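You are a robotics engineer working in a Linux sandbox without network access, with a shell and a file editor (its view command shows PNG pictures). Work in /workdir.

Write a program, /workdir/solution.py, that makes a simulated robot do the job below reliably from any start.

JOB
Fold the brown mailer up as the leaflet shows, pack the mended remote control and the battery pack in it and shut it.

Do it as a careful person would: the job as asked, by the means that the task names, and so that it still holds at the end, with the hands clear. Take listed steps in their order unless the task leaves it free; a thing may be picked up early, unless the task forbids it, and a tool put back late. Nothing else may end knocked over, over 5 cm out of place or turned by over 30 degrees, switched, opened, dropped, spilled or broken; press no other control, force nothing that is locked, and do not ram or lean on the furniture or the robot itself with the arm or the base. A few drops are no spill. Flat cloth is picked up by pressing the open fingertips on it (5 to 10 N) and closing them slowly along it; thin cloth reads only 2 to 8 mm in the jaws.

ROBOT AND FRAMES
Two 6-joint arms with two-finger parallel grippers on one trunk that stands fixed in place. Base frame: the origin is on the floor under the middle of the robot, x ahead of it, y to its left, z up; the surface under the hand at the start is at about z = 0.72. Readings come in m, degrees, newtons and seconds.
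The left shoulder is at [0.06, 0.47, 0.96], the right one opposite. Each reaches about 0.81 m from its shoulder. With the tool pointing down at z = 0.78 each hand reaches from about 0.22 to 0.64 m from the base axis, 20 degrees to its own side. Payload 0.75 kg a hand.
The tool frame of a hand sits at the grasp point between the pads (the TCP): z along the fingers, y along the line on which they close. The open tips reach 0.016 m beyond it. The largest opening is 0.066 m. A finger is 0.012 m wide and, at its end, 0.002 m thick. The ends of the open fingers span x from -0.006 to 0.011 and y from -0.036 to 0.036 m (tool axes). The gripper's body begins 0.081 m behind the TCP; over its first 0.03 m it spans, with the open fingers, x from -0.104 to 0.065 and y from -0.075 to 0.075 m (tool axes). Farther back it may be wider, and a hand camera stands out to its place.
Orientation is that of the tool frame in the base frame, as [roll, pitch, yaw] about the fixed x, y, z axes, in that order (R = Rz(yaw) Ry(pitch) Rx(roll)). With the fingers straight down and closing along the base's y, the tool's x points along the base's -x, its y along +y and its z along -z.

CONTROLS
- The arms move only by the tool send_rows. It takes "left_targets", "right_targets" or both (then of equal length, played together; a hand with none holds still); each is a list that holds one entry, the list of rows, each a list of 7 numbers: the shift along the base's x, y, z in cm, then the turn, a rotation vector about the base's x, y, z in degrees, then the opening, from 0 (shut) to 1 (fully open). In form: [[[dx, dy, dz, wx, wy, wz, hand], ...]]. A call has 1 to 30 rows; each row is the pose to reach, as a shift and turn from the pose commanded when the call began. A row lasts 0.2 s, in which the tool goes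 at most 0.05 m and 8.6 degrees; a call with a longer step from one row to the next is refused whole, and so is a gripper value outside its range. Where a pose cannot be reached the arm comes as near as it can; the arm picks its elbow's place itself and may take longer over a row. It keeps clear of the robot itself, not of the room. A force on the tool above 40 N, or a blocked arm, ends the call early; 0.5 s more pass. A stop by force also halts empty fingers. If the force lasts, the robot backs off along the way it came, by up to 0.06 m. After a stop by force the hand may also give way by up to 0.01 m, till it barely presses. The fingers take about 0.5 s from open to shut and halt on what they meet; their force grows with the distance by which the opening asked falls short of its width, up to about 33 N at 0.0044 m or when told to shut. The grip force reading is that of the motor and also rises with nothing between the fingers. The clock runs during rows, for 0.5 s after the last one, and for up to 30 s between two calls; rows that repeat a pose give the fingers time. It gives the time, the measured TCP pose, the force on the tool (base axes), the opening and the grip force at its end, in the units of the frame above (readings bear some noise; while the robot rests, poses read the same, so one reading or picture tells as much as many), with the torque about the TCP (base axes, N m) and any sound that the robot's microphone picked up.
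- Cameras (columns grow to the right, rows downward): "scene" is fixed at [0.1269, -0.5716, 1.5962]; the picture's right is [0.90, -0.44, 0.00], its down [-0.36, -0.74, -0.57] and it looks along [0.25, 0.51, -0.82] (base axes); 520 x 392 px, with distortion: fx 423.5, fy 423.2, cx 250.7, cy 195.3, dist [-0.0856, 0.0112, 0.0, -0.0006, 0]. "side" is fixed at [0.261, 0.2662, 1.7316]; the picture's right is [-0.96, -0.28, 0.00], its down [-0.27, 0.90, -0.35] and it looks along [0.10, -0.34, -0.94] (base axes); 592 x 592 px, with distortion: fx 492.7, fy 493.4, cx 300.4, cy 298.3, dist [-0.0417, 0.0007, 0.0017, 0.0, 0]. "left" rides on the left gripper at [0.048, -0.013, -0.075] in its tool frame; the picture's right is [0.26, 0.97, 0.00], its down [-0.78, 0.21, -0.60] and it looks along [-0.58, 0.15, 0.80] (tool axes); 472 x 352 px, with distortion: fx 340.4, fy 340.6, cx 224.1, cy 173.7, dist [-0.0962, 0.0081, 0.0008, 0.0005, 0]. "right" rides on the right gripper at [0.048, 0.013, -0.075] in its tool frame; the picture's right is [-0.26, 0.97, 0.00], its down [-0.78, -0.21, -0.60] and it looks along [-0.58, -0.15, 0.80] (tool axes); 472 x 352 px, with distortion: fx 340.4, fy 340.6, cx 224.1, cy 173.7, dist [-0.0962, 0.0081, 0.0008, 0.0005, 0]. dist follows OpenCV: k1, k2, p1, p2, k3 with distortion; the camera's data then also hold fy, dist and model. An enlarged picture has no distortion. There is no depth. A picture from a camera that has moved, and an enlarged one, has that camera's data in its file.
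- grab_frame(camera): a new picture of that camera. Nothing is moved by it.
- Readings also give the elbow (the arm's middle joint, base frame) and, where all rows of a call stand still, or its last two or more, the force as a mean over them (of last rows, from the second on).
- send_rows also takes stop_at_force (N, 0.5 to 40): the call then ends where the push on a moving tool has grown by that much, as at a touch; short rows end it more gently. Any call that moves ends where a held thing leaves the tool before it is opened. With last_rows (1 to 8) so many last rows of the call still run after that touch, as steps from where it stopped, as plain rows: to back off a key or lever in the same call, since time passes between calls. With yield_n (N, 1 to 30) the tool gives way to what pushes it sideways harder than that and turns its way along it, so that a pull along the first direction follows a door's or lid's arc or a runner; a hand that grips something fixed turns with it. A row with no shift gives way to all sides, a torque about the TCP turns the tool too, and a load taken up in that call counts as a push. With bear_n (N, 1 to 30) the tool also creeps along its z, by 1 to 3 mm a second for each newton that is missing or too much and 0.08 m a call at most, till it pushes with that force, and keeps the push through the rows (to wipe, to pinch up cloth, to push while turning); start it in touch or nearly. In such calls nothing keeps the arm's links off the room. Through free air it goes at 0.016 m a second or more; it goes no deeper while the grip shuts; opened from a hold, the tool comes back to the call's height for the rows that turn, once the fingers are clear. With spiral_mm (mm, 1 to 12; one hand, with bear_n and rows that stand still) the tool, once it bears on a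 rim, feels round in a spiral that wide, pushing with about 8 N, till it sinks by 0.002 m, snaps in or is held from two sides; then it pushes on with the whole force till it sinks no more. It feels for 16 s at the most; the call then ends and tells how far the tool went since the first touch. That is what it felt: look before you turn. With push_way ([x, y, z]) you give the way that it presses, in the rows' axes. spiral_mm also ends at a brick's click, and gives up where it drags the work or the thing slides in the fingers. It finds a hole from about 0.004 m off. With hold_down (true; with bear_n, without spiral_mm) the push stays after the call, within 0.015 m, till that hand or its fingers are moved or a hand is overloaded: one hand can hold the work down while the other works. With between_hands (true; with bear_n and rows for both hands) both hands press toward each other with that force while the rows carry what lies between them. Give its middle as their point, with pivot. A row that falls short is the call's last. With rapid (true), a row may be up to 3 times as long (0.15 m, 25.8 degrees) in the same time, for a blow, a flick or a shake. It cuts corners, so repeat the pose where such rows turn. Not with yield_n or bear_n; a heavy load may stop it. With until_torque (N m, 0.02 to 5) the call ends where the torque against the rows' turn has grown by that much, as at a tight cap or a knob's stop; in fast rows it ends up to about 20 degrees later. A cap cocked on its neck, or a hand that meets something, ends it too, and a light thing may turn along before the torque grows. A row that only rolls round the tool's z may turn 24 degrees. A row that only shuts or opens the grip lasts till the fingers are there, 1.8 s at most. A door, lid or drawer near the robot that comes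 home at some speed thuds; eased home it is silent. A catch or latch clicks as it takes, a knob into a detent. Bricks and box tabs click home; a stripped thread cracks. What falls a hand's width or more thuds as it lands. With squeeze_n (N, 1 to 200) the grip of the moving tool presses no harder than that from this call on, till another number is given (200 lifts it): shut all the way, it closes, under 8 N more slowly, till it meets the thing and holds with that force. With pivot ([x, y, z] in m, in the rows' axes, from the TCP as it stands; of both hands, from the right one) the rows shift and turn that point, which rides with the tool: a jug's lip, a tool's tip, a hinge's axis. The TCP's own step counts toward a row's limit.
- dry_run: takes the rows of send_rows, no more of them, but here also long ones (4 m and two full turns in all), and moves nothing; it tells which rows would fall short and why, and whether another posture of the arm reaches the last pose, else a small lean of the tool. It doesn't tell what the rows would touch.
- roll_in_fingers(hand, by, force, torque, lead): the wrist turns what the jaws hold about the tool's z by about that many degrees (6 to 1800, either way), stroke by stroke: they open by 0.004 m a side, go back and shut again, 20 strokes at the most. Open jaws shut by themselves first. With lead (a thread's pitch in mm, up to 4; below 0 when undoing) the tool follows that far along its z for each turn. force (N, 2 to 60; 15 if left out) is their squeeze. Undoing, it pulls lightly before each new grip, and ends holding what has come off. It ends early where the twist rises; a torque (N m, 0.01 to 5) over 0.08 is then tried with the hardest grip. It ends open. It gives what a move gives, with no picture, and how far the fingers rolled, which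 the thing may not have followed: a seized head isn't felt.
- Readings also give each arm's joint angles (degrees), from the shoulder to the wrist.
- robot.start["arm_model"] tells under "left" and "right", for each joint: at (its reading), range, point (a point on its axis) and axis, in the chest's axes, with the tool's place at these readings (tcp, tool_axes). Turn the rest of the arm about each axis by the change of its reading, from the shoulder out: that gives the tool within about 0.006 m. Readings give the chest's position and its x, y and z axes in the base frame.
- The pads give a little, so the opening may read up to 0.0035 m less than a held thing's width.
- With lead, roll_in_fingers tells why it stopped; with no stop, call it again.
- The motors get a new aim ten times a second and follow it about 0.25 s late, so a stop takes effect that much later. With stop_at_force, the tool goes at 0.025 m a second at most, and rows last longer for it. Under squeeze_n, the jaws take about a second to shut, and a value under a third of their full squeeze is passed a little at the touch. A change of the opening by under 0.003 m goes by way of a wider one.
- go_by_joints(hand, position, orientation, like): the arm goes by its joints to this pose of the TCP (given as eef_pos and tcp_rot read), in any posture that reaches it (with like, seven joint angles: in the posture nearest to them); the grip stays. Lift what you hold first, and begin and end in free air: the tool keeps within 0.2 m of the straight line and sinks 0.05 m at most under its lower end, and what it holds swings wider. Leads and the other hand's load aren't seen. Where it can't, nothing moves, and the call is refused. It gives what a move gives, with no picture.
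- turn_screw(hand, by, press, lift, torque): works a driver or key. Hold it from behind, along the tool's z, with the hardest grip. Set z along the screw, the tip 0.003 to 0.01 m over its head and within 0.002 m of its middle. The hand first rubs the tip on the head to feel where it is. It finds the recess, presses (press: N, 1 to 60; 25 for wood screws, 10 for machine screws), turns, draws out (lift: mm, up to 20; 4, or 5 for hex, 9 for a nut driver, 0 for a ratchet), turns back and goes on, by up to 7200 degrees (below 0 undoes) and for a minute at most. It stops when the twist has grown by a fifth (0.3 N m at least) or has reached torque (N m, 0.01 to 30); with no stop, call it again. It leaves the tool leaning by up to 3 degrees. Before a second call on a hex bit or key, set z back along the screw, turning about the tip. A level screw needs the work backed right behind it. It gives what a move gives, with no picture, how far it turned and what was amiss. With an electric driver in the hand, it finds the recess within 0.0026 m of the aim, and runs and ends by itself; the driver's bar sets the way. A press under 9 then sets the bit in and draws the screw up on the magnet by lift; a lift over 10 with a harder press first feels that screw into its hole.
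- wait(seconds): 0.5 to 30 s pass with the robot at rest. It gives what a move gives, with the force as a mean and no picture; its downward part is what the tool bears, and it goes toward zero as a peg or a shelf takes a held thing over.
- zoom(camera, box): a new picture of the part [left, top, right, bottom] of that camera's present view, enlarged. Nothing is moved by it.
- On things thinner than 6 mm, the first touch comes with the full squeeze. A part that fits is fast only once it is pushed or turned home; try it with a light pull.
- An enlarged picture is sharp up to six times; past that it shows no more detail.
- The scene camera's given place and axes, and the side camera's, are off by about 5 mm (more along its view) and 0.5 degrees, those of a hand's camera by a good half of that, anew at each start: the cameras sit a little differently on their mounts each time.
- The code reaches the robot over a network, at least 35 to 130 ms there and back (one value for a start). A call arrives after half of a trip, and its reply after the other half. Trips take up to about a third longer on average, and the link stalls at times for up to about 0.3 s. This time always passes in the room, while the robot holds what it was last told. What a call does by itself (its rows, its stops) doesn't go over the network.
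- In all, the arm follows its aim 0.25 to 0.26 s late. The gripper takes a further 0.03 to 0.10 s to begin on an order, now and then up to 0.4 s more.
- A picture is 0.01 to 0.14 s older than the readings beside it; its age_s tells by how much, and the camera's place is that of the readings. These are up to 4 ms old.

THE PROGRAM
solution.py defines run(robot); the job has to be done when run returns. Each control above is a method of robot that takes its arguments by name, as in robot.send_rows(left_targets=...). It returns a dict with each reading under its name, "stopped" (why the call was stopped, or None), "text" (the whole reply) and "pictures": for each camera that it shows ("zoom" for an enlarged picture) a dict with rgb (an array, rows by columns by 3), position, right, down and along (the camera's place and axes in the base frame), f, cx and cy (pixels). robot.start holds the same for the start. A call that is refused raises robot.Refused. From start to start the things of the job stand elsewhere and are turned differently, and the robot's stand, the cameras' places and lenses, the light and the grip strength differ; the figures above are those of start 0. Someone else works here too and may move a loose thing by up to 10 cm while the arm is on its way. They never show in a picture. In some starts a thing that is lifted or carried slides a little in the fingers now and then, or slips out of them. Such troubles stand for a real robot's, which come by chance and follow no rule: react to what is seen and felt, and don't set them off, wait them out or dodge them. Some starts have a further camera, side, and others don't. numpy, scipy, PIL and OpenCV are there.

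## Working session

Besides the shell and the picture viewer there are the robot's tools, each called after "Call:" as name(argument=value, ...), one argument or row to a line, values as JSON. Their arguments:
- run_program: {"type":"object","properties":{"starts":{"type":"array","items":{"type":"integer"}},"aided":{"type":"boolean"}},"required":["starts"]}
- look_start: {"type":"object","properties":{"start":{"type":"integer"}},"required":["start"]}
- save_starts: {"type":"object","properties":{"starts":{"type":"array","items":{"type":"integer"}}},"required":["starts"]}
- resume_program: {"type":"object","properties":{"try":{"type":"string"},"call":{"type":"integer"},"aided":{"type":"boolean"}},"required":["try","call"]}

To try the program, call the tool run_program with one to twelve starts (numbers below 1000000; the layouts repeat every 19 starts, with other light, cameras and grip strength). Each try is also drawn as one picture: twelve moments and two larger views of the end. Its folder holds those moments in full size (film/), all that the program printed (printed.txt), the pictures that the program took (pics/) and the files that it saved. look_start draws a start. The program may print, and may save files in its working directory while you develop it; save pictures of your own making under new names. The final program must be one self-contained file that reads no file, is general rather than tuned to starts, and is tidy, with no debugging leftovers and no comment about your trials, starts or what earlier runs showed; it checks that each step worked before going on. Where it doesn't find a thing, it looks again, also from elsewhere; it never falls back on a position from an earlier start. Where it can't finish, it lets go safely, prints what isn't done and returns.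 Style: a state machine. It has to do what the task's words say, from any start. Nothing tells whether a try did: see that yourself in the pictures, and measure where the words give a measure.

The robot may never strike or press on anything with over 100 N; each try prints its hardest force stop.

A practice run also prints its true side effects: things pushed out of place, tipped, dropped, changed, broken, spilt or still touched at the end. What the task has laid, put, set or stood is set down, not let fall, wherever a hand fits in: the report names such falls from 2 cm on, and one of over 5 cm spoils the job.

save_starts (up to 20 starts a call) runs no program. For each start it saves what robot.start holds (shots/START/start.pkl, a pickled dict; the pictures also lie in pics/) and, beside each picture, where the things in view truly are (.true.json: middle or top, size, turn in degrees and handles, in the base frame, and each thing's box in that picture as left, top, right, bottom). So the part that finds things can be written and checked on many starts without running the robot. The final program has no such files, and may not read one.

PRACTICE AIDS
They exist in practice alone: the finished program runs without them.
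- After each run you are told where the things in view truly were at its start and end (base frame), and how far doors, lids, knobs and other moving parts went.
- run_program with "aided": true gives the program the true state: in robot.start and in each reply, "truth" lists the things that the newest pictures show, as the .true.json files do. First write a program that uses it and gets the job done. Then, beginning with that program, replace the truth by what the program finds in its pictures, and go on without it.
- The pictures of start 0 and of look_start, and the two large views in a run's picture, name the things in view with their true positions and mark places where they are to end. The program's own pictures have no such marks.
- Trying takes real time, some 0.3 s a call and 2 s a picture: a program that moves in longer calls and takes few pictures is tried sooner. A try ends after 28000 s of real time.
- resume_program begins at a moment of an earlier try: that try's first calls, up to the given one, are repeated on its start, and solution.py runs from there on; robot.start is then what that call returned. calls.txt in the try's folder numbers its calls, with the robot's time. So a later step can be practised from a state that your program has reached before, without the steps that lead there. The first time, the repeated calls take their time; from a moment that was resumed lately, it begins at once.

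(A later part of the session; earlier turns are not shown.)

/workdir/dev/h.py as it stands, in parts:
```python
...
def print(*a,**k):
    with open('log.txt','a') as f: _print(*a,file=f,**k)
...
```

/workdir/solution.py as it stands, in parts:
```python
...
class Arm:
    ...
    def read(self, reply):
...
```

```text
truly, at the start (base frame, m): brown mailer middle [0.295, 0.055, 0.721], turned -86.0 degrees; mended remote control middle [0.278, -0.357, 0.728], turned -94.0 degrees; brown mailer inside top [0.299, 0.055, 0.723], turned -86.0 degrees; battery pack middle [0.424, -0.351, 0.728], turned -101.0 degrees; brown mailer right inner wall middle [0.307, -0.141, 0.721], turned to 0.0 degrees (shut 90.0, open 0.0); brown mailer right wall top middle [0.305, -0.107, 0.721], turned to 0.0 degrees (shut 90.0, open 0.0); brown mailer right outer wall middle [0.303, -0.074, 0.721], turned to -0.0 degrees (shut 90.0, open 0.0); brown mailer front wall middle [0.206, 0.049, 0.721], turned to 0.0 degrees (shut 90.0, open 0.0); brown mailer right front ear middle [0.215, -0.071, 0.721], turned to -0.0 degrees (shut 90.0, open 0.0); brown mailer back wall middle [0.384, 0.061, 0.721], turned to -0.0 degrees (shut 90.0, open 0.0); brown mailer right back ear middle [0.391, -0.06, 0.721], turned to 0.0 degrees (shut 90.0, open 0.0); brown mailer left outer wall middle [0.287, 0.184, 0.721], turned to -0.0 degrees (shut 90.0, open 0.0); brown mailer left front ear middle [0.199, 0.17, 0.721], turned to -0.0 degrees (shut 90.0, open 0.0); brown mailer lid middle [0.472, 0.066, 0.721], turned to -0.0 degrees (shut 90.0, open 0.0); brown mailer left back ear middle [0.375, 0.182, 0.721], turned to 0.0 degrees (shut 90.0, open 0.0); brown mailer right lid wing middle [0.48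, -0.043, 0.721], turned to 0.0 degrees (shut 90.0, open 0.0)
truly, at the end (base frame, m): brown mailer middle [0.365, -0.005, 0.721], turned -89.0 degrees; mended remote control middle [0.354, -0.006, 0.731], turned -179.0 degrees; brown mailer inside top [0.369, -0.005, 0.723], turned -89.0 degrees; battery pack middle [0.4, -0.001, 0.731], turned 91.0 degrees; brown mailer left wall top middle [0.363, 0.091, 0.783], turned to 82.2 degrees (shut 90.0, open 0.0); brown mailer right wall top middle [0.366, -0.1, 0.783], turned to 78.8 degrees (shut 90.0, open 0.0); brown mailer left outer wall middle [0.363, 0.094, 0.752], turned to 89.6 degrees (shut 90.0, open 0.0); brown mailer left front ear middle [0.33, 0.09, 0.751], turned to 89.5 degrees (shut 90.0, open 0.0); brown mailer left lid wing middle [0.365, 0.082, 0.758], turned to 91.5 degrees (shut 90.0, open 0.0); brown mailer left inner wall middle [0.363, 0.087, 0.753], turned to 97.0 degrees (shut 90.0, open 0.0); brown mailer right outer wall middle [0.367, -0.103, 0.752], turned to 89.6 degrees (shut 90.0, open 0.0); brown mailer right lid wing middle [0.368, -0.09, 0.758], turned to 93.9 degrees (shut 90.0, open 0.0); brown mailer right inner wall middle [0.366, -0.096, 0.754], turned to 100.4 degrees (shut 90.0, open 0.0); brown mailer left back ear middle [0.396, 0.091, 0.751], turned to 89.5 degrees (shut 90.0, open 0.0); brown mailer right back ear middle [0.399, -0.099, 0.751], turned to 89.5 degrees (shut 90.0, open 0.0); brown mailer lid middle [0.366, -0.005, 0.78], turned to 92.1 degrees (shut 90.0, open 0.0)
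truly, parts that move: brown mailer right inner wall turns from 90 (shut) to 0 (open) degrees: 0 at the start, -1 to 110.7 on the way, 100.4 at the end; brown mailer right wall top turns from 90 (shut) to 0 (open) degrees: 0 at the start, 0 to 79.8 on the way, 78.8 at the end; brown mailer right outer wall turns from 90 (shut) to 0 (open) degrees: -0 at the start, -0.2 to 90.4 on the way, 89.6 at the end; brown mailer front wall turns from 90 (shut) to 0 (open) degrees: 0 at the start, 0 to 143.6 on the way, 88.5 at the end; brown mailer right front ear turns from 90 (shut) to 0 (open) degrees: -0 at the start, -20 to 150.4 on the way, 89.5 at the end; brown mailer back wall turns from 90 (shut) to 0 (open) degrees: -0 at the start, -0 to 90.3 on the way, 90.3 at the end; brown mailer right back ear turns from 90 (shut) to 0 (open) degrees: 0 at the start, -1.2 to 154.1 on the way, 89.5 at the end; brown mailer left outer wall turns from 90 (shut) to 0 (open) degrees: -0 at the start, -0.3 to 90.4 on the way, 89.6 at the end
The mailer is folded, packed and shut.

start 85: the program ran to its end; ended at 758 s after 330 calls; force stops 0; side effects: none; picture: runs/105_start85/film.png
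truly, at the start (base frame, m): brown mailer middle [0.344, 0.085, 0.721], turned -70.0 degrees; mended remote control middle [0.303, -0.315, 0.728], turned -121.0 degrees; brown mailer inside top [0.348, 0.086, 0.723], turned -70.0 degrees; battery pack middle [0.49, -0.317, 0.728], turned -109.0 degrees; brown mailer right inner wall middle [0.41, -0.099, 0.721], turned to 0.0 degrees (shut 90.0, open 0.0); brown mailer front wall middle [0.26, 0.055, 0.721], turned to 0.0 degrees (shut 90.0, open 0.0); brown mailer right outer wall middle [0.388, -0.036, 0.721], turned to -0.0 degrees (shut 90.0, open 0.0); brown mailer back wall middle [0.428, 0.116, 0.721], turned to -0.0 degrees (shut 90.0, open 0.0); brown mailer right front ear middle [0.302, -0.059, 0.721], turned to -0.0 degrees (shut 90.0, open 0.0); brown mailer right wall top middle [0.399, -0.068, 0.721], turned to 0.0 degrees (shut 90.0, open 0.0); brown mailer right back ear middle [0.468, 0.001, 0.721], turned to 0.0 degrees (shut 90.0, open 0.0); brown mailer left outer wall middle [0.3, 0.207, 0.721], turned to -0.0 degrees (shut 90.0, open 0.0); brown mailer left front ear middle [0.22, 0.169, 0.721], turned to -0.0 degrees (shut 90.0, open 0.0); brown mailer left back ear middle [0.386, 0.229, 0.721], turned to 0.0 degrees (shut 90.0, open 0.0); brown mailer lid middle [0.511, 0.145, 0.721], turned to -0.0 degrees (shut 90.0, open 0.0); brown mailer left wall top middle [0.289, 0.238, 0.721], turned to 0.0 degrees (shut 90.0, open 0.0)
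truly, at the end (base frame, m): brown mailer middle [0.368, -0.004, 0.721], turned -89.0 degrees; mended remote control middle [0.356, -0.003, 0.731], turned 180.0 degrees; brown mailer inside top [0.372, -0.004, 0.723], turned -89.0 degrees; battery pack middle [0.402, -0.001, 0.731], turned 90.0 degrees; brown mailer left wall top middle [0.367, 0.091, 0.783], turned to 82.4 degrees (shut 90.0, open 0.0); brown mailer right wall top middle [0.37, -0.099, 0.783], turned to 80.4 degrees (shut 90.0, open 0.0); brown mailer right front ear middle [0.336, -0.099, 0.752], turned to 89.5 degrees (shut 90.0, open 0.0); brown mailer left outer wall middle [0.367, 0.095, 0.752], turned to 89.6 degrees (shut 90.0, open 0.0); brown mailer left lid wing middle [0.37, 0.082, 0.758], turned to 93.5 degrees (shut 90.0, open 0.0); brown mailer left inner wall middle [0.367, 0.088, 0.753], turned to 96.9 degrees (shut 90.0, open 0.0); brown mailer right outer wall middle [0.37, -0.102, 0.752], turned to 89.6 degrees (shut 90.0, open 0.0); brown mailer right inner wall middle [0.37, -0.095, 0.754], turned to 98.8 degrees (shut 90.0, open 0.0); brown mailer right lid wing middle [0.373, -0.089, 0.758], turned to 95.2 degrees (shut 90.0, open 0.0); brown mailer left back ear middle [0.401, 0.092, 0.752], turned to 89.5 degrees (shut 90.0, open 0.0); brown mailer right back ear middle [0.403, -0.098, 0.752], turned to 89.5 degrees (shut 90.0, open 0.0); brown mailer lid middle [0.372, -0.004, 0.78], turned to 94.1 degrees (shut 90.0, open 0.0)
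truly, parts that move: brown mailer right inner wall turns from 90 (shut) to 0 (open) degrees: 0 at the start, -0.9 to 107.9 on the way, 98.8 at the end; brown mailer front wall turns from 90 (shut) to 0 (open) degrees: 0 at the start, 0 to 144.6 on the way, 87.9 at the end; brown mailer right outer wall turns from 90 (shut) to 0 (open) degrees: -0 at the start, -0.3 to 90.4 on the way, 89.6 at the end; brown mailer back wall turns from 90 (shut) to 0 (open) degrees: -0 at the start, -0 to 88.1 on the way, 88.1 at the end; brown mailer right front ear turns from 90 (shut) to 0 (open) degrees: -0 at the start, -22.7 to 149.7 on the way, 89.5 at the end; brown mailer right wall top turns from 90 (shut) to 0 (open) degrees: 0 at the start, 0 to 82.7 on the way, 80.4 at the end; brown mailer right back ear turns from 90 (shut) to 0 (open) degrees: 0 at the start, -1.2 to 152.2 on the way, 89.5 at the end; brown mailer left outer wall turns from 90 (shut) to 0 (open) degrees: -0 at the start, -0.3 to 90.4 on the way, 89.6 at the end
The mailer is folded, packed and shut.

start 92: the program ran to its end; ended at 800 s after 380 calls; force stops 0; side effects: none; picture: runs/105_start92/film.png
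truly, at the start (base frame, m): brown mailer middle [0.294, 0.036, 0.721], turned -110.0 degrees; mended remote control middle [0.301, -0.346, 0.728], turned -66.0 degrees; brown mailer inside top [0.298, 0.035, 0.723], turned -110.0 degrees; battery pack middle [0.474, -0.387, 0.728], turned -115.0 degrees; brown mailer back wall middle [0.378, 0.005, 0.721], turned to -0.0 degrees (shut 90.0, open 0.0); brown mailer right back ear middle [0.335, -0.108, 0.721], turned to 0.0 degrees (shut 90.0, open 0.0); brown mailer lid middle [0.461, -0.025, 0.721], turned to -0.0 degrees (shut 90.0, open 0.0); brown mailer right outer wall middle [0.25, -0.085, 0.721], turned to -0.0 degrees (shut 90.0, open 0.0); brown mailer right lid wing middle [0.424, -0.128, 0.721], turned to 0.0 degrees (shut 90.0, open 0.0); brown mailer right wall top middle [0.238, -0.117, 0.721], turned to 0.0 degrees (shut 90.0, open 0.0); brown mailer left back ear middle [0.419, 0.119, 0.721], turned to 0.0 degrees (shut 90.0, open 0.0); brown mailer front wall middle [0.21, 0.067, 0.721], turned to 0.0 degrees (shut 90.0, open 0.0); brown mailer left outer wall middle [0.339, 0.157, 0.721], turned to -0.0 degrees (shut 90.0, open 0.0); brown mailer left lid wing middle [0.499, 0.077, 0.721], turned to 0.0 degrees (shut 90.0, open 0.0); brown mailer right inner wall middle [0.227, -0.148, 0.721], turned to 0.0 degrees (shut 90.0, open 0.0); brown mailer right front ear middle [0.17, -0.047, 0.721], turned to -0.0 degrees (shut 90.0, open 0.0)
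truly, at the end (base frame, m): brown mailer middle [0.364, 0.003, 0.721], turned -87.0 degrees; mended remote control middle [0.35, 0.008, 0.731], turned -178.0 degrees; brown mailer inside top [0.368, 0.003, 0.723], turned -87.0 degrees; battery pack middle [0.398, 0.006, 0.731], turned 94.0 degrees; brown mailer left wall top middle [0.359, 0.098, 0.783], turned to 82.2 degrees (shut 90.0, open 0.0); brown mailer right wall top middle [0.369, -0.092, 0.783], turned to 86.6 degrees (shut 90.0, open 0.0); brown mailer left outer wall middle [0.359, 0.102, 0.752], turned to 89.6 degrees (shut 90.0, open 0.0); brown mailer left lid wing middle [0.36, 0.089, 0.758], turned to 92.6 degrees (shut 90.0, open 0.0); brown mailer left front ear middle [0.325, 0.096, 0.751], turned to 89.5 degrees (shut 90.0, open 0.0); brown mailer left inner wall middle [0.359, 0.094, 0.753], turned to 97.1 degrees (shut 90.0, open 0.0); brown mailer right front ear middle [0.335, -0.093, 0.751], turned to 89.6 degrees (shut 90.0, open 0.0); brown mailer left back ear middle [0.391, 0.1, 0.75], turned to 89.5 degrees (shut 90.0, open 0.0); brown mailer right outer wall middle [0.369, -0.095, 0.752], turned to 89.6 degrees (shut 90.0, open 0.0); brown mailer right lid wing middle [0.368, -0.082, 0.758], turned to 93.4 degrees (shut 90.0, open 0.0); brown mailer right inner wall middle [0.368, -0.088, 0.753], turned to 92.7 degrees (shut 90.0, open 0.0); brown mailer right back ear middle [0.401, -0.09, 0.75], turned to 89.5 degrees (shut 90.0, open 0.0)
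truly, parts that move: brown mailer back wall turns from 90 (shut) to 0 (open) degrees: -0 at the start, -0 to 91.3 on the way, 91.3 at the end; brown mailer right back ear turns from 90 (shut) to 0 (open) degrees: 0 at the start, -1.2 to 153.6 on the way, 89.5 at the end; brown mailer lid turns from 90 (shut) to 0 (open) degrees: -0 at the start, -0.6 to 91.1 on the way, 91 at the end; brown mailer right outer wall turns from 90 (shut) to 0 (open) degrees: -0 at the start, -0.2 to 90.5 on the way, 89.6 at the end; brown mailer right lid wing turns from 90 (shut) to 0 (open) degrees: 0 at the start, -1.4 to 157.8 on the way, 93.4 at the end; brown mailer right wall top turns from 90 (shut) to 0 (open) degrees: 0 at the start, 0 to 86.6 on the way, 86.6 at the end; brown mailer left back ear turns from 90 (shut) to 0 (open) degrees: 0 at the start, -6.7 to 154 on the way, 89.5 at the end; brown mailer front wall turns from 90 (shut) to 0 (open) degrees: 0 at the start, 0 to 141 on the way, 88.5 at the end
The mailer is folded, packed and shut.

start 78: the program ran to its end; ended at 840 s after 389 calls; force stops 0; side effects: none; picture: runs/105_start78/film.png
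truly, at the start (base frame, m): brown mailer middle [0.326, 0.012, 0.721], turned -55.0 degrees; mended remote control middle [0.248, -0.323, 0.728], turned -93.0 degrees; brown mailer inside top [0.329, 0.014, 0.723], turned -55.0 degrees; battery pack middle [0.473, -0.335, 0.728], turned -110.0 degrees; brown mailer back wall middle [0.399, 0.064, 0.721], turned to -0.0 degrees (shut 90.0, open 0.0); brown mailer left back ear middle [0.327, 0.162, 0.721], turned to 0.0 degrees (shut 90.0, open 0.0); brown mailer left outer wall middle [0.251, 0.117, 0.721], turned to -0.0 degrees (shut 90.0, open 0.0); brown mailer front wall middle [0.253, -0.04, 0.721], turned to 0.0 degrees (shut 90.0, open 0.0); brown mailer right back ear middle [0.468, -0.036, 0.721], turned to 0.0 degrees (shut 90.0, open 0.0); brown mailer lid middle [0.47, 0.115, 0.721], turned to -0.0 degrees (shut 90.0, open 0.0); brown mailer right outer wall middle [0.401, -0.093, 0.721], turned to -0.0 degrees (shut 90.0, open 0.0); brown mailer left wall top middle [0.231, 0.145, 0.721], turned to 0.0 degrees (shut 90.0, open 0.0); brown mailer left front ear middle [0.184, 0.059, 0.721], turned to -0.0 degrees (shut 90.0, open 0.0); brown mailer right front ear middle [0.324, -0.138, 0.721], turned to -0.0 degrees (shut 90.0, open 0.0); brown mailer left lid wing middle [0.408, 0.205, 0.721], turned to 0.0 degrees (shut 90.0, open 0.0); brown mailer right inner wall middle [0.44, -0.148, 0.721], turned to 0.0 degrees (shut 90.0, open 0.0)
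truly, at the end (base frame, m): brown mailer middle [0.366, 0.003, 0.721], turned -90.0 degrees; mended remote control middle [0.355, 0.002, 0.731], turned 179.0 degrees; brown mailer inside top [0.37, 0.003, 0.723], turned -90.0 degrees; battery pack middle [0.397, 0.003, 0.731], turned 89.0 degrees; brown mailer left wall top middle [0.366, 0.098, 0.783], turned to 81.6 degrees (shut 90.0, open 0.0); brown mailer right wall top middle [0.367, -0.093, 0.783], turned to 84.2 degrees (shut 90.0, open 0.0); brown mailer left front ear middle [0.332, 0.098, 0.752], turned to 89.5 degrees (shut 90.0, open 0.0); brown mailer left outer wall middle [0.366, 0.101, 0.752], turned to 89.6 degrees (shut 90.0, open 0.0); brown mailer left lid wing middle [0.366, 0.089, 0.758], turned to 92.2 degrees (shut 90.0, open 0.0); brown mailer left inner wall middle [0.366, 0.094, 0.753], turned to 97.7 degrees (shut 90.0, open 0.0); brown mailer right front ear middle [0.333, -0.093, 0.752], turned to 89.6 degrees (shut 90.0, open 0.0); brown mailer right outer wall middle [0.367, -0.096, 0.752], turned to 89.6 degrees (shut 90.0, open 0.0); brown mailer left back ear middle [0.398, 0.098, 0.75], turned to 89.5 degrees (shut 90.0, open 0.0); brown mailer right lid wing middle [0.367, -0.083, 0.758], turned to 93.6 degrees (shut 90.0, open 0.0); brown mailer right inner wall middle [0.367, -0.089, 0.753], turned to 95.1 degrees (shut 90.0, open 0.0); brown mailer right back ear middle [0.399, -0.092, 0.75], turned to 89.5 degrees (shut 90.0, open 0.0)
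truly, parts that move: brown mailer back wall turns from 90 (shut) to 0 (open) degrees: -0 at the start, -0.5 to 91.3 on the way, 91.3 at the end; brown mailer left back ear turns from 90 (shut) to 0 (open) degrees: 0 at the start, -6.5 to 150.6 on the way, 89.5 at the end; brown mailer left outer wall turns from 90 (shut) to 0 (open) degrees: -0 at the start, -8.4 to 90 on the way, 89.6 at the end; brown mailer front wall turns from 90 (shut) to 0 (open) degrees: 0 at the start, 0 to 142.4 on the way, 88 at the end; brown mailer right back ear turns from 90 (shut) to 0 (open) degrees: 0 at the start, -1.2 to 150 on the way, 89.5 at the end; brown mailer lid turns from 90 (shut) to 0 (open) degrees: -0 at the start, -0.5 to 91.1 on the way, 91.1 at the end; brown mailer right outer wall turns from 90 (shut) to 0 (open) degrees: -0 at the start, -0.2 to 90.4 on the way, 89.6 at the end; brown mailer left wall top turns from 90 (shut) to 0 (open) degrees: 0 at the start, 0 to 89.4 on the way, 81.6 at the end
The mailer is folded, packed and shut.
```

```bash
cd /workdir && cp solution.py old/solution_v11.py && cat > /tmp/end.py <<'EOF'
import glob,cv2,numpy as np,sys
run=sys.argv[1]
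ims=[]
for d in sorted(glob.glob('/workdir/runs/%s_start*'%run)):
    fs=sorted(glob.glob(d+'/pics/*.png'))[-2:]
    for f in fs:
        im=cv2.imread(f)[::-1,::-1][50:330,40:460].copy(); im=cv2.resize(im,(300,200)); cv2.putText(im,d.split('start')[-1]+f[-10:-4],(4,16),0,0.5,(0,0,255),1); ims.append(im)
while len(ims)%6: ims.append(ims[0]*0)
cv2.imwrite('/workdir/view/end%s.png'%run,np.vstack([np.hstack(ims[k:k+6]) for k in range(0,len(ims),6)]))
EOF
python3 /tmp/end.py 105; for d in runs/105_start*; do echo $d $(ls $d/pics/*.png | wc -l) $(cat $d/printed.txt | tr '\n' ' '); done
```

```text
runs/105_start78 81 The mailer is folded, packed and shut.
runs/105_start80 73 The mailer is folded, packed and shut.
runs/105_start81 73 The mailer is folded, packed and shut.
runs/105_start83 73 The mailer is folded, packed and shut.
runs/105_start84 73 The mailer is folded, packed and shut.
runs/105_start85 73 The mailer is folded, packed and shut.
runs/105_start86 75 The mailer is folded, packed and shut.
runs/105_start87 81 The mailer is folded, packed and shut.
runs/105_start88 73 The mailer is folded, packed and shut.
runs/105_start90 83 The mailer is folded, packed and shut.
runs/105_start92 77 The mailer is folded, packed and shut.
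runs/105_start93 118 The mailer is folded, packed and shut.
```

View /workdir/view/end105.png

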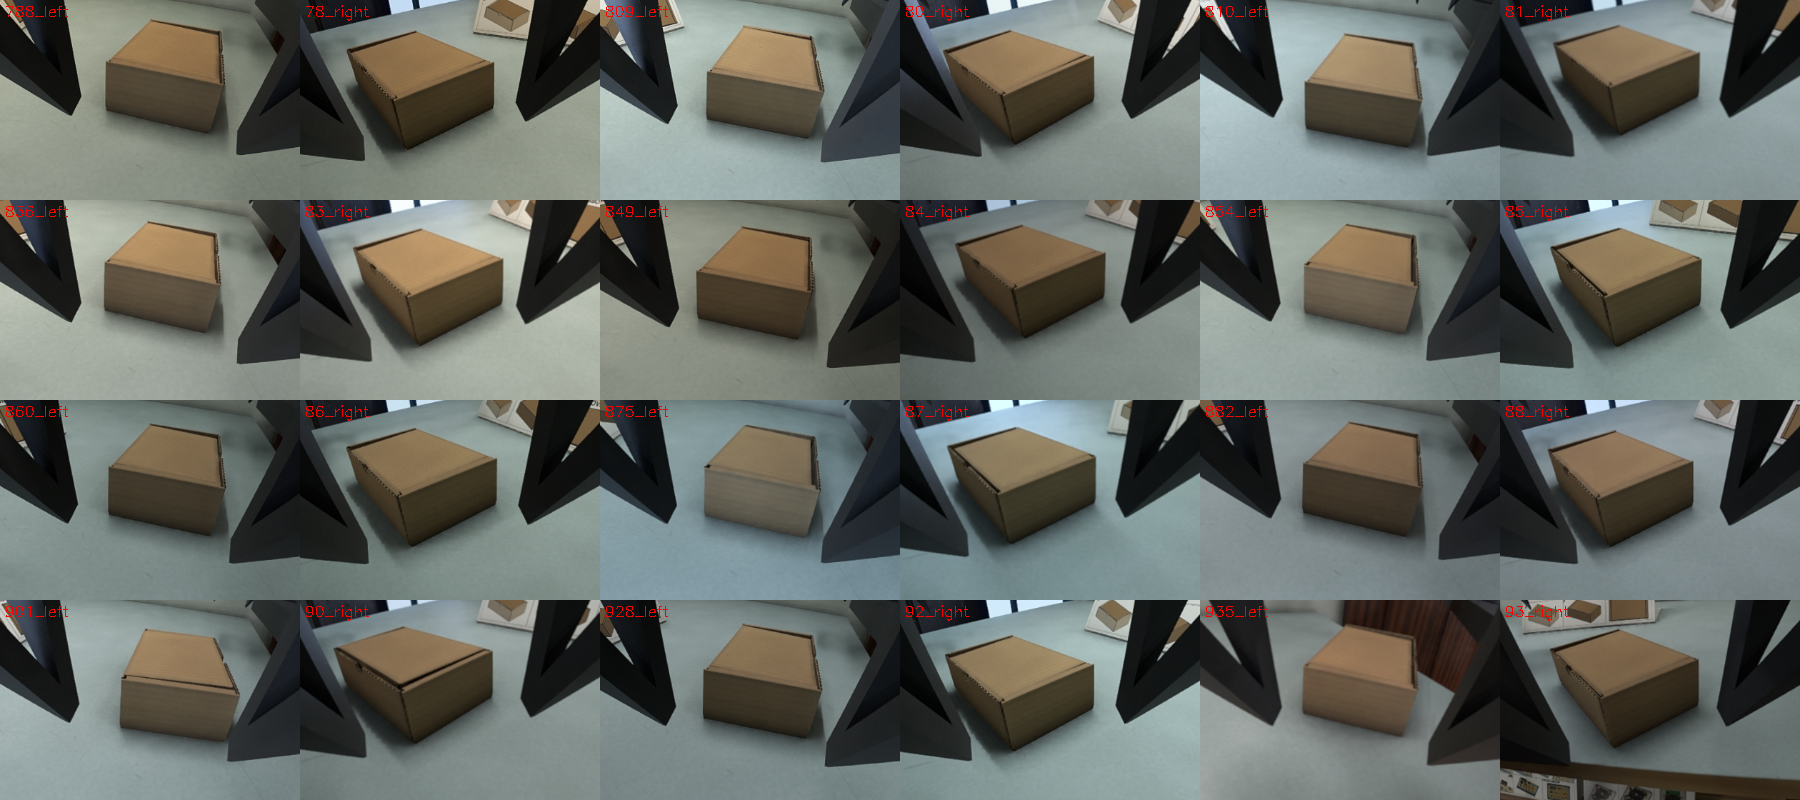

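View /workdir/runs/105_start80/film.png

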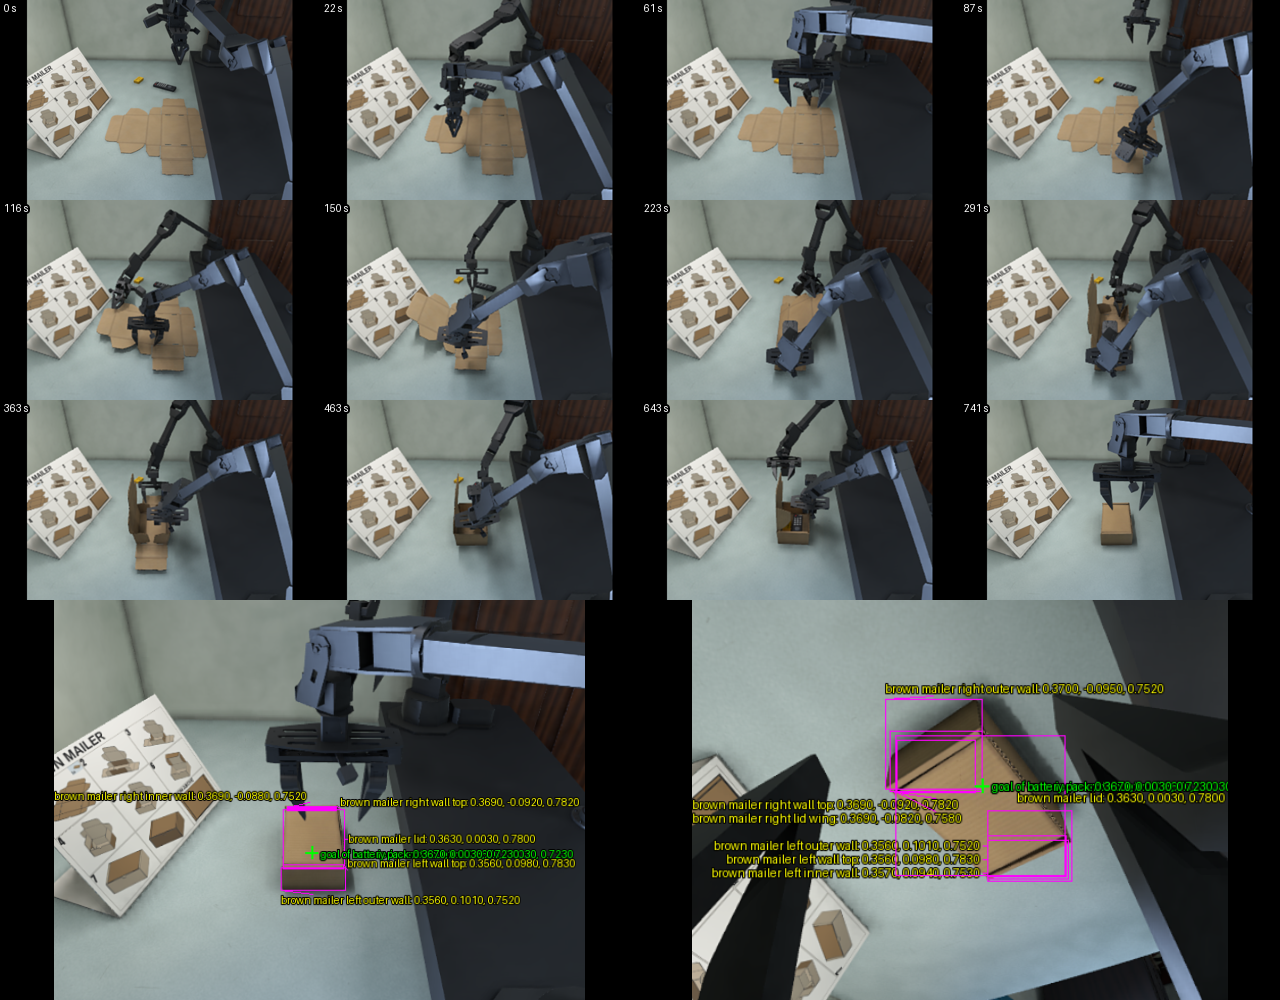

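```bash
cd /workdir && cat > /tmp/seq.py <<'EOF'
import glob,cv2,numpy as np,sys
def tile(f,t,w=236,h=176):
    im=cv2.resize(cv2.imread(f)[::-1,::-1],(w,h)); cv2.putText(im,t,(4,14),0,0.45,(0,0,255),1); return im
def save(ims,n,name):
    while len(ims)%n: ims.append(ims[0]*0)
    cv2.imwrite('/workdir/view/'+name,np.vstack([np.hstack(ims[k:k+n]) for k in range(0,len(ims),n)]))
fs=sorted(glob.glob('/workdir/runs/105_start80/pics/*.png'))
save([tile(f,'80 '+f[-13:-4],472,352) for f in fs[-8:-6]+fs[-4:-2]],2,'in80.png')
ims=[]
for s in (78,87,90,92):
    fs=[f for f in sorted(glob.glob('/workdir/runs/105_start%d/pics/*.png'%s)) if 'right' in f][-24:]
    ims+=[tile(f,'%d %s'%(s,f.split('/')[-1][:3]),160,120) for f in fs]
save(ims,12,'seq105.png')
EOF
python3 /tmp/seq.py; grep -h -i -v -E "^[0-9]+ [0-9.]+ s (send_rows|grab_frame|go_by_joints|wait|dry_run)$" runs/105_start*/calls.txt | sort | uniq -c | head
```

```text
(no output)
```

View /workdir/view/in80.png

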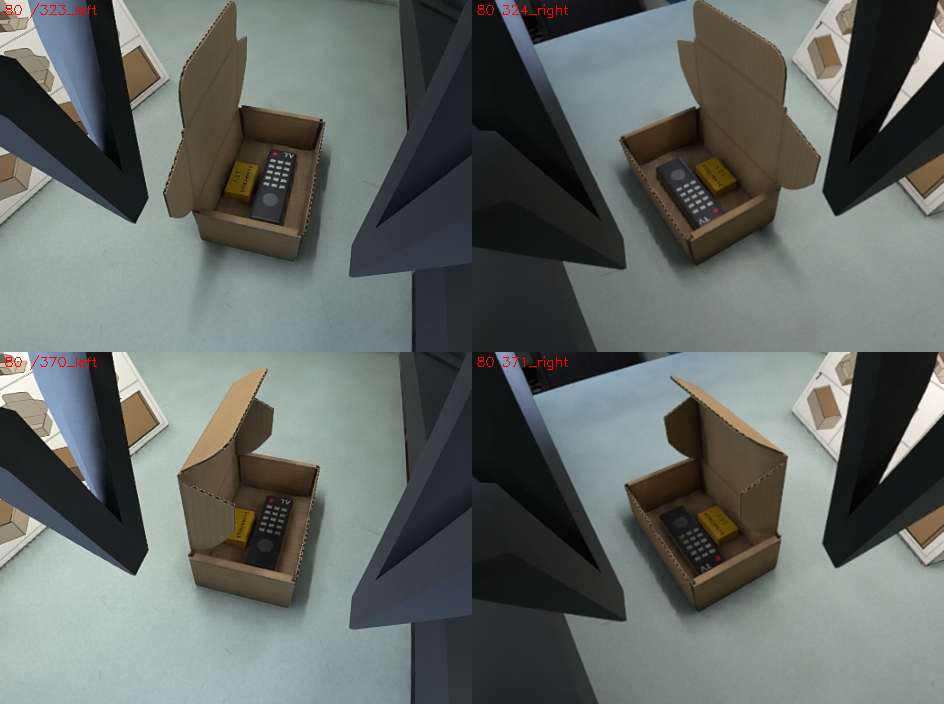

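View /workdir/view/seq105.png

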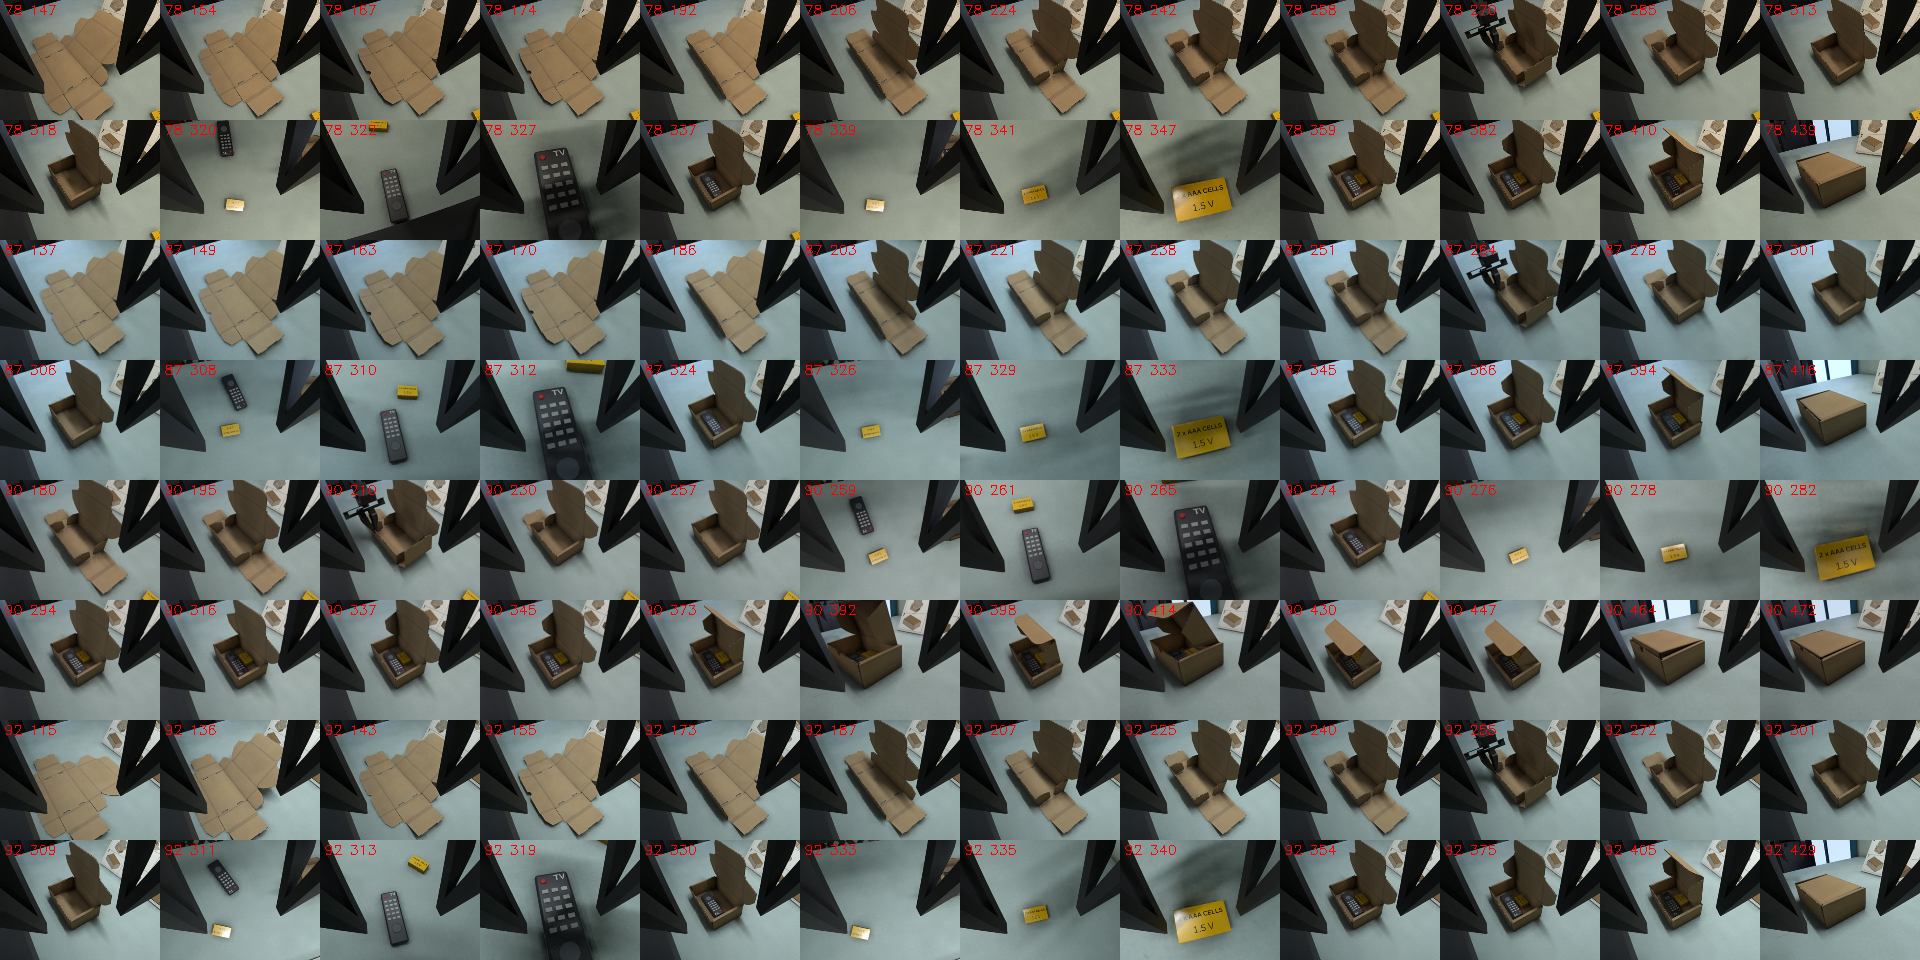

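```bash
cd /workdir && cmp solution.py old/solution_v11.py && head -22 solution.py && tail -5 solution.py && grep -n -i -E "open\(|pickle|truth|debug|todo|trial|start [0-9]|layout|\brun [0-9]|print\(|imwrite|\.save" solution.py; grep -n "#" solution.py; python3 - <<'EOF'
import ast,re
s=open('/workdir/solution.py').read(); t=ast.parse(s)
names=[n.name for n in ast.walk(t) if isinstance(n,(ast.FunctionDef,ast.ClassDef))]
names+=[x.id for n in t.body if isinstance(n,ast.Assign) for tg in n.targets for x in ast.walk(tg) if isinstance(x,ast.Name)]
names+=[(a.asname or a.name) for n in t.body if isinstance(n,(ast.Import,ast.ImportFrom)) for a in n.names]
print('used once only:',[n for n in names if len(re.findall(r'\b%s\b'%re.escape(n),s))<2])
EOF
```

```text
"""Fold the brown mailer, pack the remote control and the battery pack in it, and shut it.

The order is the leaflet's: front and back walls, ears, side walls with their tabs, wings and tuck flap, lid.
A model of the mailer is fitted to the hand cameras' pictures after each step, and tells whether the step worked.
Creases spring back, so each is folded far past the angle at which it is to rest.
"""
import re
from collections import Counter
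from contextlib import suppress
from functools import partial

import numpy as np
import cv2
from scipy.spatial.transform import Rotation

TABLE = 0.72
HANDS = ("left", "right")
X, Y, Z = np.eye(3)


class Trouble(Exception):
    """A step did not work out."""
            print("Not done: %s; the steps from '%s' on are left." % (reason, state))


def run(robot):
    Job(robot).run()
1959:                    print("%s: %s" % (state, trouble))
1961:            print("The mailer is folded, packed and shut.")
1966:            print("Not done: %s; the steps from '%s' on are left." % (reason, state))
33:# ---------------------------------------------------------------- geometry
79:# ---------------------------------------------------------------- the arms
83:TIP = np.array([0.0025, 0.0, 0.016])        # middle of the fingertips, from the TCP
87:STIFFNESS = np.array([80.0, 280.0, 160.0, 25.0, 60.0, 10.0])        # N m per radian
88:SAG = np.radians([0, 0.125, 0.115, 0.85, 0.5, 0])                    # per N m of weight
89:SLACK = np.radians([0.28, 0.17, 0.42, 0.17, 0.15, 0.35])             # friction band
91:TRUNK_EDGE = np.array([0.182, 0.84])        # x and z of the trunk's edge over the table
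106:        self.leaning = np.zeros(6)      # which way each joint last moved
107:        self.trim = np.zeros(6)         # correction learnt from the readings
110:        self.lost = True                # the commanded pose is known only roughly
115:        self.eye = self.axes.T @ axes, self.axes.T @ (place - self.tcp) - TIP       # the camera, from the fingertips
387:# ---------------------------------------------------------------- the mailer
388:# Millimetres in the mailer's frame: x to its right, y toward the lid, z up from the table.
477:        self.state = np.array([x, y, yaw], float)       # mm and degrees
533:        super().__init__(420, -340, 0)      # where the search for it begins
571:# ---------------------------------------------------------------- strokes
572:# Poses are those of the right hand in the mailer's frame (mm, degrees, newtons).
573:# "end" is 1 for the back wall and -1 for the front wall.
779:# To slide the mailer by a side wall, flat or locked: the fingertips' place, the hand's axes and its push.
783:# Shut fingers under the inner side wall: x, z, and the push along x and z.
788:# The side wall rolled down between the jaws: its three creases, the inner finger's reach along the inner wall,
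789:# the hand's elevation and roll, the x of the outer finger, and the push along x and z.
797:# The same for a wall that has been rolled in and has sprung out again: the outer finger sets it upright first.
803:# To work the tabs home, the jaws rock inward on the wall and slide down it by turns: squeeze, lean and push.
831:# ---------------------------------------------------------------- seeing
832:# Lengths are millimetres in the base frame here.
1161:# ---------------------------------------------------------------- what the hands do
1180:        self.bench = Place(350, 0, -90)     # the middle of the room that both hands work in
1704:# ---------------------------------------------------------------- the job
1706:FLAT_PLACE, WORK_PLACE, TRAY_PLACE = -33, 31, 16        # how far ahead of the bench's middle the mailer lies
1719:        self.strict = False     # after a mishap the mailer is brought to its place more exactly
used once only: ['__getitem__', '__setitem__', 'make_room', 'side_creases', 'lid_up', 'front_wall', 'back_wall', 'walls_upright', 'side_walls', 'lid_flaps']
```

Call:
run_program(
  starts=[95,96,98,101,108,110,113,112,109,5008,777003,42420],
)

```text
start 95: the program ran to its end; ended at 773 s after 357 calls; force stops 0; side effects: none; picture: runs/106_start95/film.png
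truly, at the start (base frame, m): brown mailer middle [0.339, 0.045, 0.721], turned -97.0 degrees; mended remote control middle [0.27, -0.321, 0.728], turned -86.0 degrees; brown mailer inside top [0.343, 0.044, 0.723], turned -97.0 degrees; battery pack middle [0.475, -0.362, 0.728], turned -88.0 degrees; brown mailer back wall middle [0.428, 0.034, 0.721], turned to -0.0 degrees (shut 90.0, open 0.0); brown mailer front wall middle [0.25, 0.055, 0.721], turned to 0.0 degrees (shut 90.0, open 0.0); brown mailer left outer wall middle [0.354, 0.173, 0.721], turned to -0.0 degrees (shut 90.0, open 0.0); brown mailer left back ear middle [0.441, 0.155, 0.721], turned to 0.0 degrees (shut 90.0, open 0.0); brown mailer right outer wall middle [0.324, -0.083, 0.721], turned to -0.0 degrees (shut 90.0, open 0.0); brown mailer left front ear middle [0.265, 0.175, 0.721], turned to -0.0 degrees (shut 90.0, open 0.0); brown mailer left wall top middle [0.358, 0.206, 0.721], turned to 0.0 degrees (shut 90.0, open 0.0); brown mailer right back ear middle [0.412, -0.086, 0.721], turned to 0.0 degrees (shut 90.0, open 0.0); brown mailer right front ear middle [0.237, -0.065, 0.721], turned to -0.0 degrees (shut 90.0, open 0.0); brown mailer lid middle [0.515, 0.024, 0.721], turned to -0.0 degrees (shut 90.0, open 0.0); brown mailer right wall top middle [0.32, -0.117, 0.721], turned to 0.0 degrees (shut 90.0, open 0.0); brown mailer left inner wall middle [0.362, 0.239, 0.721], turned to 0.0 degrees (shut 90.0, open 0.0)
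truly, at the end (base frame, m): brown mailer middle [0.366, -0.004, 0.721], turned -90.0 degrees; mended remote control middle [0.352, -0.007, 0.731], turned 179.0 degrees; brown mailer inside top [0.37, -0.004, 0.723], turned -90.0 degrees; battery pack middle [0.4, -0.007, 0.731], turned 91.0 degrees; brown mailer left wall top middle [0.366, 0.091, 0.783], turned to 82.5 degrees (shut 90.0, open 0.0); brown mailer right wall top middle [0.367, -0.099, 0.783], turned to 79.4 degrees (shut 90.0, open 0.0); brown mailer right front ear middle [0.333, -0.099, 0.751], turned to 89.5 degrees (shut 90.0, open 0.0); brown mailer left outer wall middle [0.366, 0.095, 0.752], turned to 89.6 degrees (shut 90.0, open 0.0); brown mailer left front ear middle [0.332, 0.091, 0.751], turned to 89.5 degrees (shut 90.0, open 0.0); brown mailer left inner wall middle [0.366, 0.088, 0.753], turned to 96.8 degrees (shut 90.0, open 0.0); brown mailer right outer wall middle [0.367, -0.102, 0.752], turned to 89.6 degrees (shut 90.0, open 0.0); brown mailer right lid wing middle [0.367, -0.09, 0.758], turned to 91.9 degrees (shut 90.0, open 0.0); brown mailer right inner wall middle [0.367, -0.095, 0.754], turned to 99.9 degrees (shut 90.0, open 0.0); brown mailer left back ear middle [0.398, 0.091, 0.75], turned to 89.5 degrees (shut 90.0, open 0.0); brown mailer right back ear middle [0.399, -0.099, 0.75], turned to 89.5 degrees (shut 90.0, open 0.0); brown mailer lid middle [0.366, -0.004, 0.78], turned to 91.0 degrees (shut 90.0, open 0.0)
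truly, parts that move: brown mailer back wall turns from 90 (shut) to 0 (open) degrees: -0 at the start, -0 to 91.3 on the way, 91.3 at the end; brown mailer front wall turns from 90 (shut) to 0 (open) degrees: 0 at the start, 0 to 142.4 on the way, 88.2 at the end; brown mailer left outer wall turns from 90 (shut) to 0 (open) degrees: -0 at the start, -0.7 to 90.4 on the way, 89.6 at the end; brown mailer left back ear turns from 90 (shut) to 0 (open) degrees: 0 at the start, -5.7 to 150.8 on the way, 89.5 at the end; brown mailer right outer wall turns from 90 (shut) to 0 (open) degrees: -0 at the start, -0.3 to 90.4 on the way, 89.6 at the end; brown mailer left front ear turns from 90 (shut) to 0 (open) degrees: -0 at the start, -16.8 to 148.5 on the way, 89.5 at the end; brown mailer left wall top turns from 90 (shut) to 0 (open) degrees: 0 at the start, 0 to 87.9 on the way, 82.5 at the end; brown mailer right back ear turns from 90 (shut) to 0 (open) degrees: 0 at the start, -1.2 to 150.1 on the way, 89.5 at the end
The mailer is folded, packed and shut.

start 96: the program ran to its end; ended at 831 s after 385 calls; force stops 0; side effects: none; picture: runs/106_start96/film.png
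truly, at the start (base frame, m): brown mailer middle [0.324, -0.006, 0.721], turned -129.0 degrees; mended remote control middle [0.304, -0.343, 0.728], turned -63.0 degrees; brown mailer inside top [0.327, -0.008, 0.723], turned -129.0 degrees; battery pack middle [0.454, -0.37, 0.728], turned -108.0 degrees; brown mailer front wall middle [0.255, 0.05, 0.721], turned to 0.0 degrees (shut 90.0, open 0.0); brown mailer right outer wall middle [0.244, -0.106, 0.721], turned to -0.0 degrees (shut 90.0, open 0.0); brown mailer right front ear middle [0.18, -0.045, 0.721], turned to -0.0 degrees (shut 90.0, open 0.0); brown mailer back wall middle [0.394, -0.061, 0.721], turned to -0.0 degrees (shut 90.0, open 0.0); brown mailer right wall top middle [0.223, -0.133, 0.721], turned to 0.0 degrees (shut 90.0, open 0.0); brown mailer right back ear middle [0.318, -0.155, 0.721], turned to 0.0 degrees (shut 90.0, open 0.0); brown mailer right inner wall middle [0.202, -0.159, 0.721], turned to 0.0 degrees (shut 90.0, open 0.0); brown mailer left outer wall middle [0.405, 0.095, 0.721], turned to -0.0 degrees (shut 90.0, open 0.0); brown mailer left front ear middle [0.331, 0.144, 0.721], turned to -0.0 degrees (shut 90.0, open 0.0); brown mailer left back ear middle [0.469, 0.034, 0.721], turned to 0.0 degrees (shut 90.0, open 0.0); brown mailer lid middle [0.463, -0.116, 0.721], turned to -0.0 degrees (shut 90.0, open 0.0); brown mailer left wall top middle [0.426, 0.122, 0.721], turned to 0.0 degrees (shut 90.0, open 0.0)
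truly, at the end (base frame, m): brown mailer middle [0.37, 0.002, 0.721], turned -90.0 degrees; mended remote control middle [0.358, 0.004, 0.731], turned 179.0 degrees; brown mailer inside top [0.374, 0.002, 0.723], turned -90.0 degrees; battery pack middle [0.403, 0.006, 0.731], turned 90.0 degrees; brown mailer left wall top middle [0.371, 0.097, 0.783], turned to 82.5 degrees (shut 90.0, open 0.0); brown mailer right wall top middle [0.37, -0.093, 0.783], turned to 80.8 degrees (shut 90.0, open 0.0); brown mailer left front ear middle [0.337, 0.097, 0.751], turned to 89.5 degrees (shut 90.0, open 0.0); brown mailer left outer wall middle [0.371, 0.101, 0.752], turned to 89.6 degrees (shut 90.0, open 0.0); brown mailer left lid wing middle [0.371, 0.088, 0.758], turned to 92.0 degrees (shut 90.0, open 0.0); brown mailer left inner wall middle [0.371, 0.093, 0.753], turned to 96.8 degrees (shut 90.0, open 0.0); brown mailer right front ear middle [0.336, -0.093, 0.751], turned to 89.5 degrees (shut 90.0, open 0.0); brown mailer left back ear middle [0.403, 0.097, 0.75], turned to 89.5 degrees (shut 90.0, open 0.0); brown mailer right outer wall middle [0.37, -0.096, 0.752], turned to 89.6 degrees (shut 90.0, open 0.0); brown mailer right lid wing middle [0.37, -0.084, 0.758], turned to 92.2 degrees (shut 90.0, open 0.0); brown mailer right inner wall middle [0.37, -0.089, 0.754], turned to 98.4 degrees (shut 90.0, open 0.0); brown mailer lid middle [0.371, 0.002, 0.78], turned to 91.0 degrees (shut 90.0, open 0.0)
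truly, parts that move: brown mailer front wall turns from 90 (shut) to 0 (open) degrees: 0 at the start, 0 to 145.9 on the way, 88.7 at the end; brown mailer right outer wall turns from 90 (shut) to 0 (open) degrees: -0 at the start, -3.9 to 90.6 on the way, 89.6 at the end; brown mailer right front ear turns from 90 (shut) to 0 (open) degrees: -0 at the start, -26.5 to 163.7 on the way, 89.5 at the end; brown mailer back wall turns from 90 (shut) to 0 (open) degrees: -0 at the start, -0 to 91.3 on the way, 91.3 at the end; brown mailer right wall top turns from 90 (shut) to 0 (open) degrees: 0 at the start, 0 to 86.6 on the way, 80.8 at the end; brown mailer right back ear turns from 90 (shut) to 0 (open) degrees: 0 at the start, -1.2 to 151.3 on the way, 89.5 at the end; brown mailer right inner wall turns from 90 (shut) to 0 (open) degrees: 0 at the start, -1.8 to 104 on the way, 98.4 at the end; brown mailer left outer wall turns from 90 (shut) to 0 (open) degrees: -0 at the start, -0.3 to 90.4 on the way, 89.6 at the end
The mailer is folded, packed and shut.

start 98: the program ran to its end; ended at 1080 s after 485 calls; force stops 0; side effects: none; picture: runs/106_start98/film.png
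truly, at the start (base frame, m): brown mailer middle [0.323, 0.057, 0.721], turned -66.0 degrees; mended remote control middle [0.32, -0.329, 0.728], turned -111.0 degrees; brown mailer inside top [0.327, 0.058, 0.723], turned -66.0 degrees; battery pack middle [0.447, -0.333, 0.728], turned -88.0 degrees; brown mailer back wall middle [0.405, 0.092, 0.721], turned to -0.0 degrees (shut 90.0, open 0.0); brown mailer right outer wall middle [0.374, -0.062, 0.721], turned to -0.0 degrees (shut 90.0, open 0.0); brown mailer front wall middle [0.241, 0.021, 0.721], turned to 0.0 degrees (shut 90.0, open 0.0); brown mailer right back ear middle [0.452, -0.019, 0.721], turned to 0.0 degrees (shut 90.0, open 0.0); brown mailer right wall top middle [0.388, -0.093, 0.721], turned to 0.0 degrees (shut 90.0, open 0.0); brown mailer right front ear middle [0.291, -0.09, 0.721], turned to -0.0 degrees (shut 90.0, open 0.0); brown mailer left outer wall middle [0.271, 0.175, 0.721], turned to -0.0 degrees (shut 90.0, open 0.0); brown mailer left back ear middle [0.355, 0.203, 0.721], turned to 0.0 degrees (shut 90.0, open 0.0); brown mailer lid middle [0.486, 0.128, 0.721], turned to -0.0 degrees (shut 90.0, open 0.0); brown mailer right inner wall middle [0.401, -0.123, 0.721], turned to 0.0 degrees (shut 90.0, open 0.0); brown mailer left front ear middle [0.194, 0.132, 0.721], turned to -0.0 degrees (shut 90.0, open 0.0); brown mailer right lid wing middle [0.53, 0.028, 0.721], turned to 0.0 degrees (shut 90.0, open 0.0)
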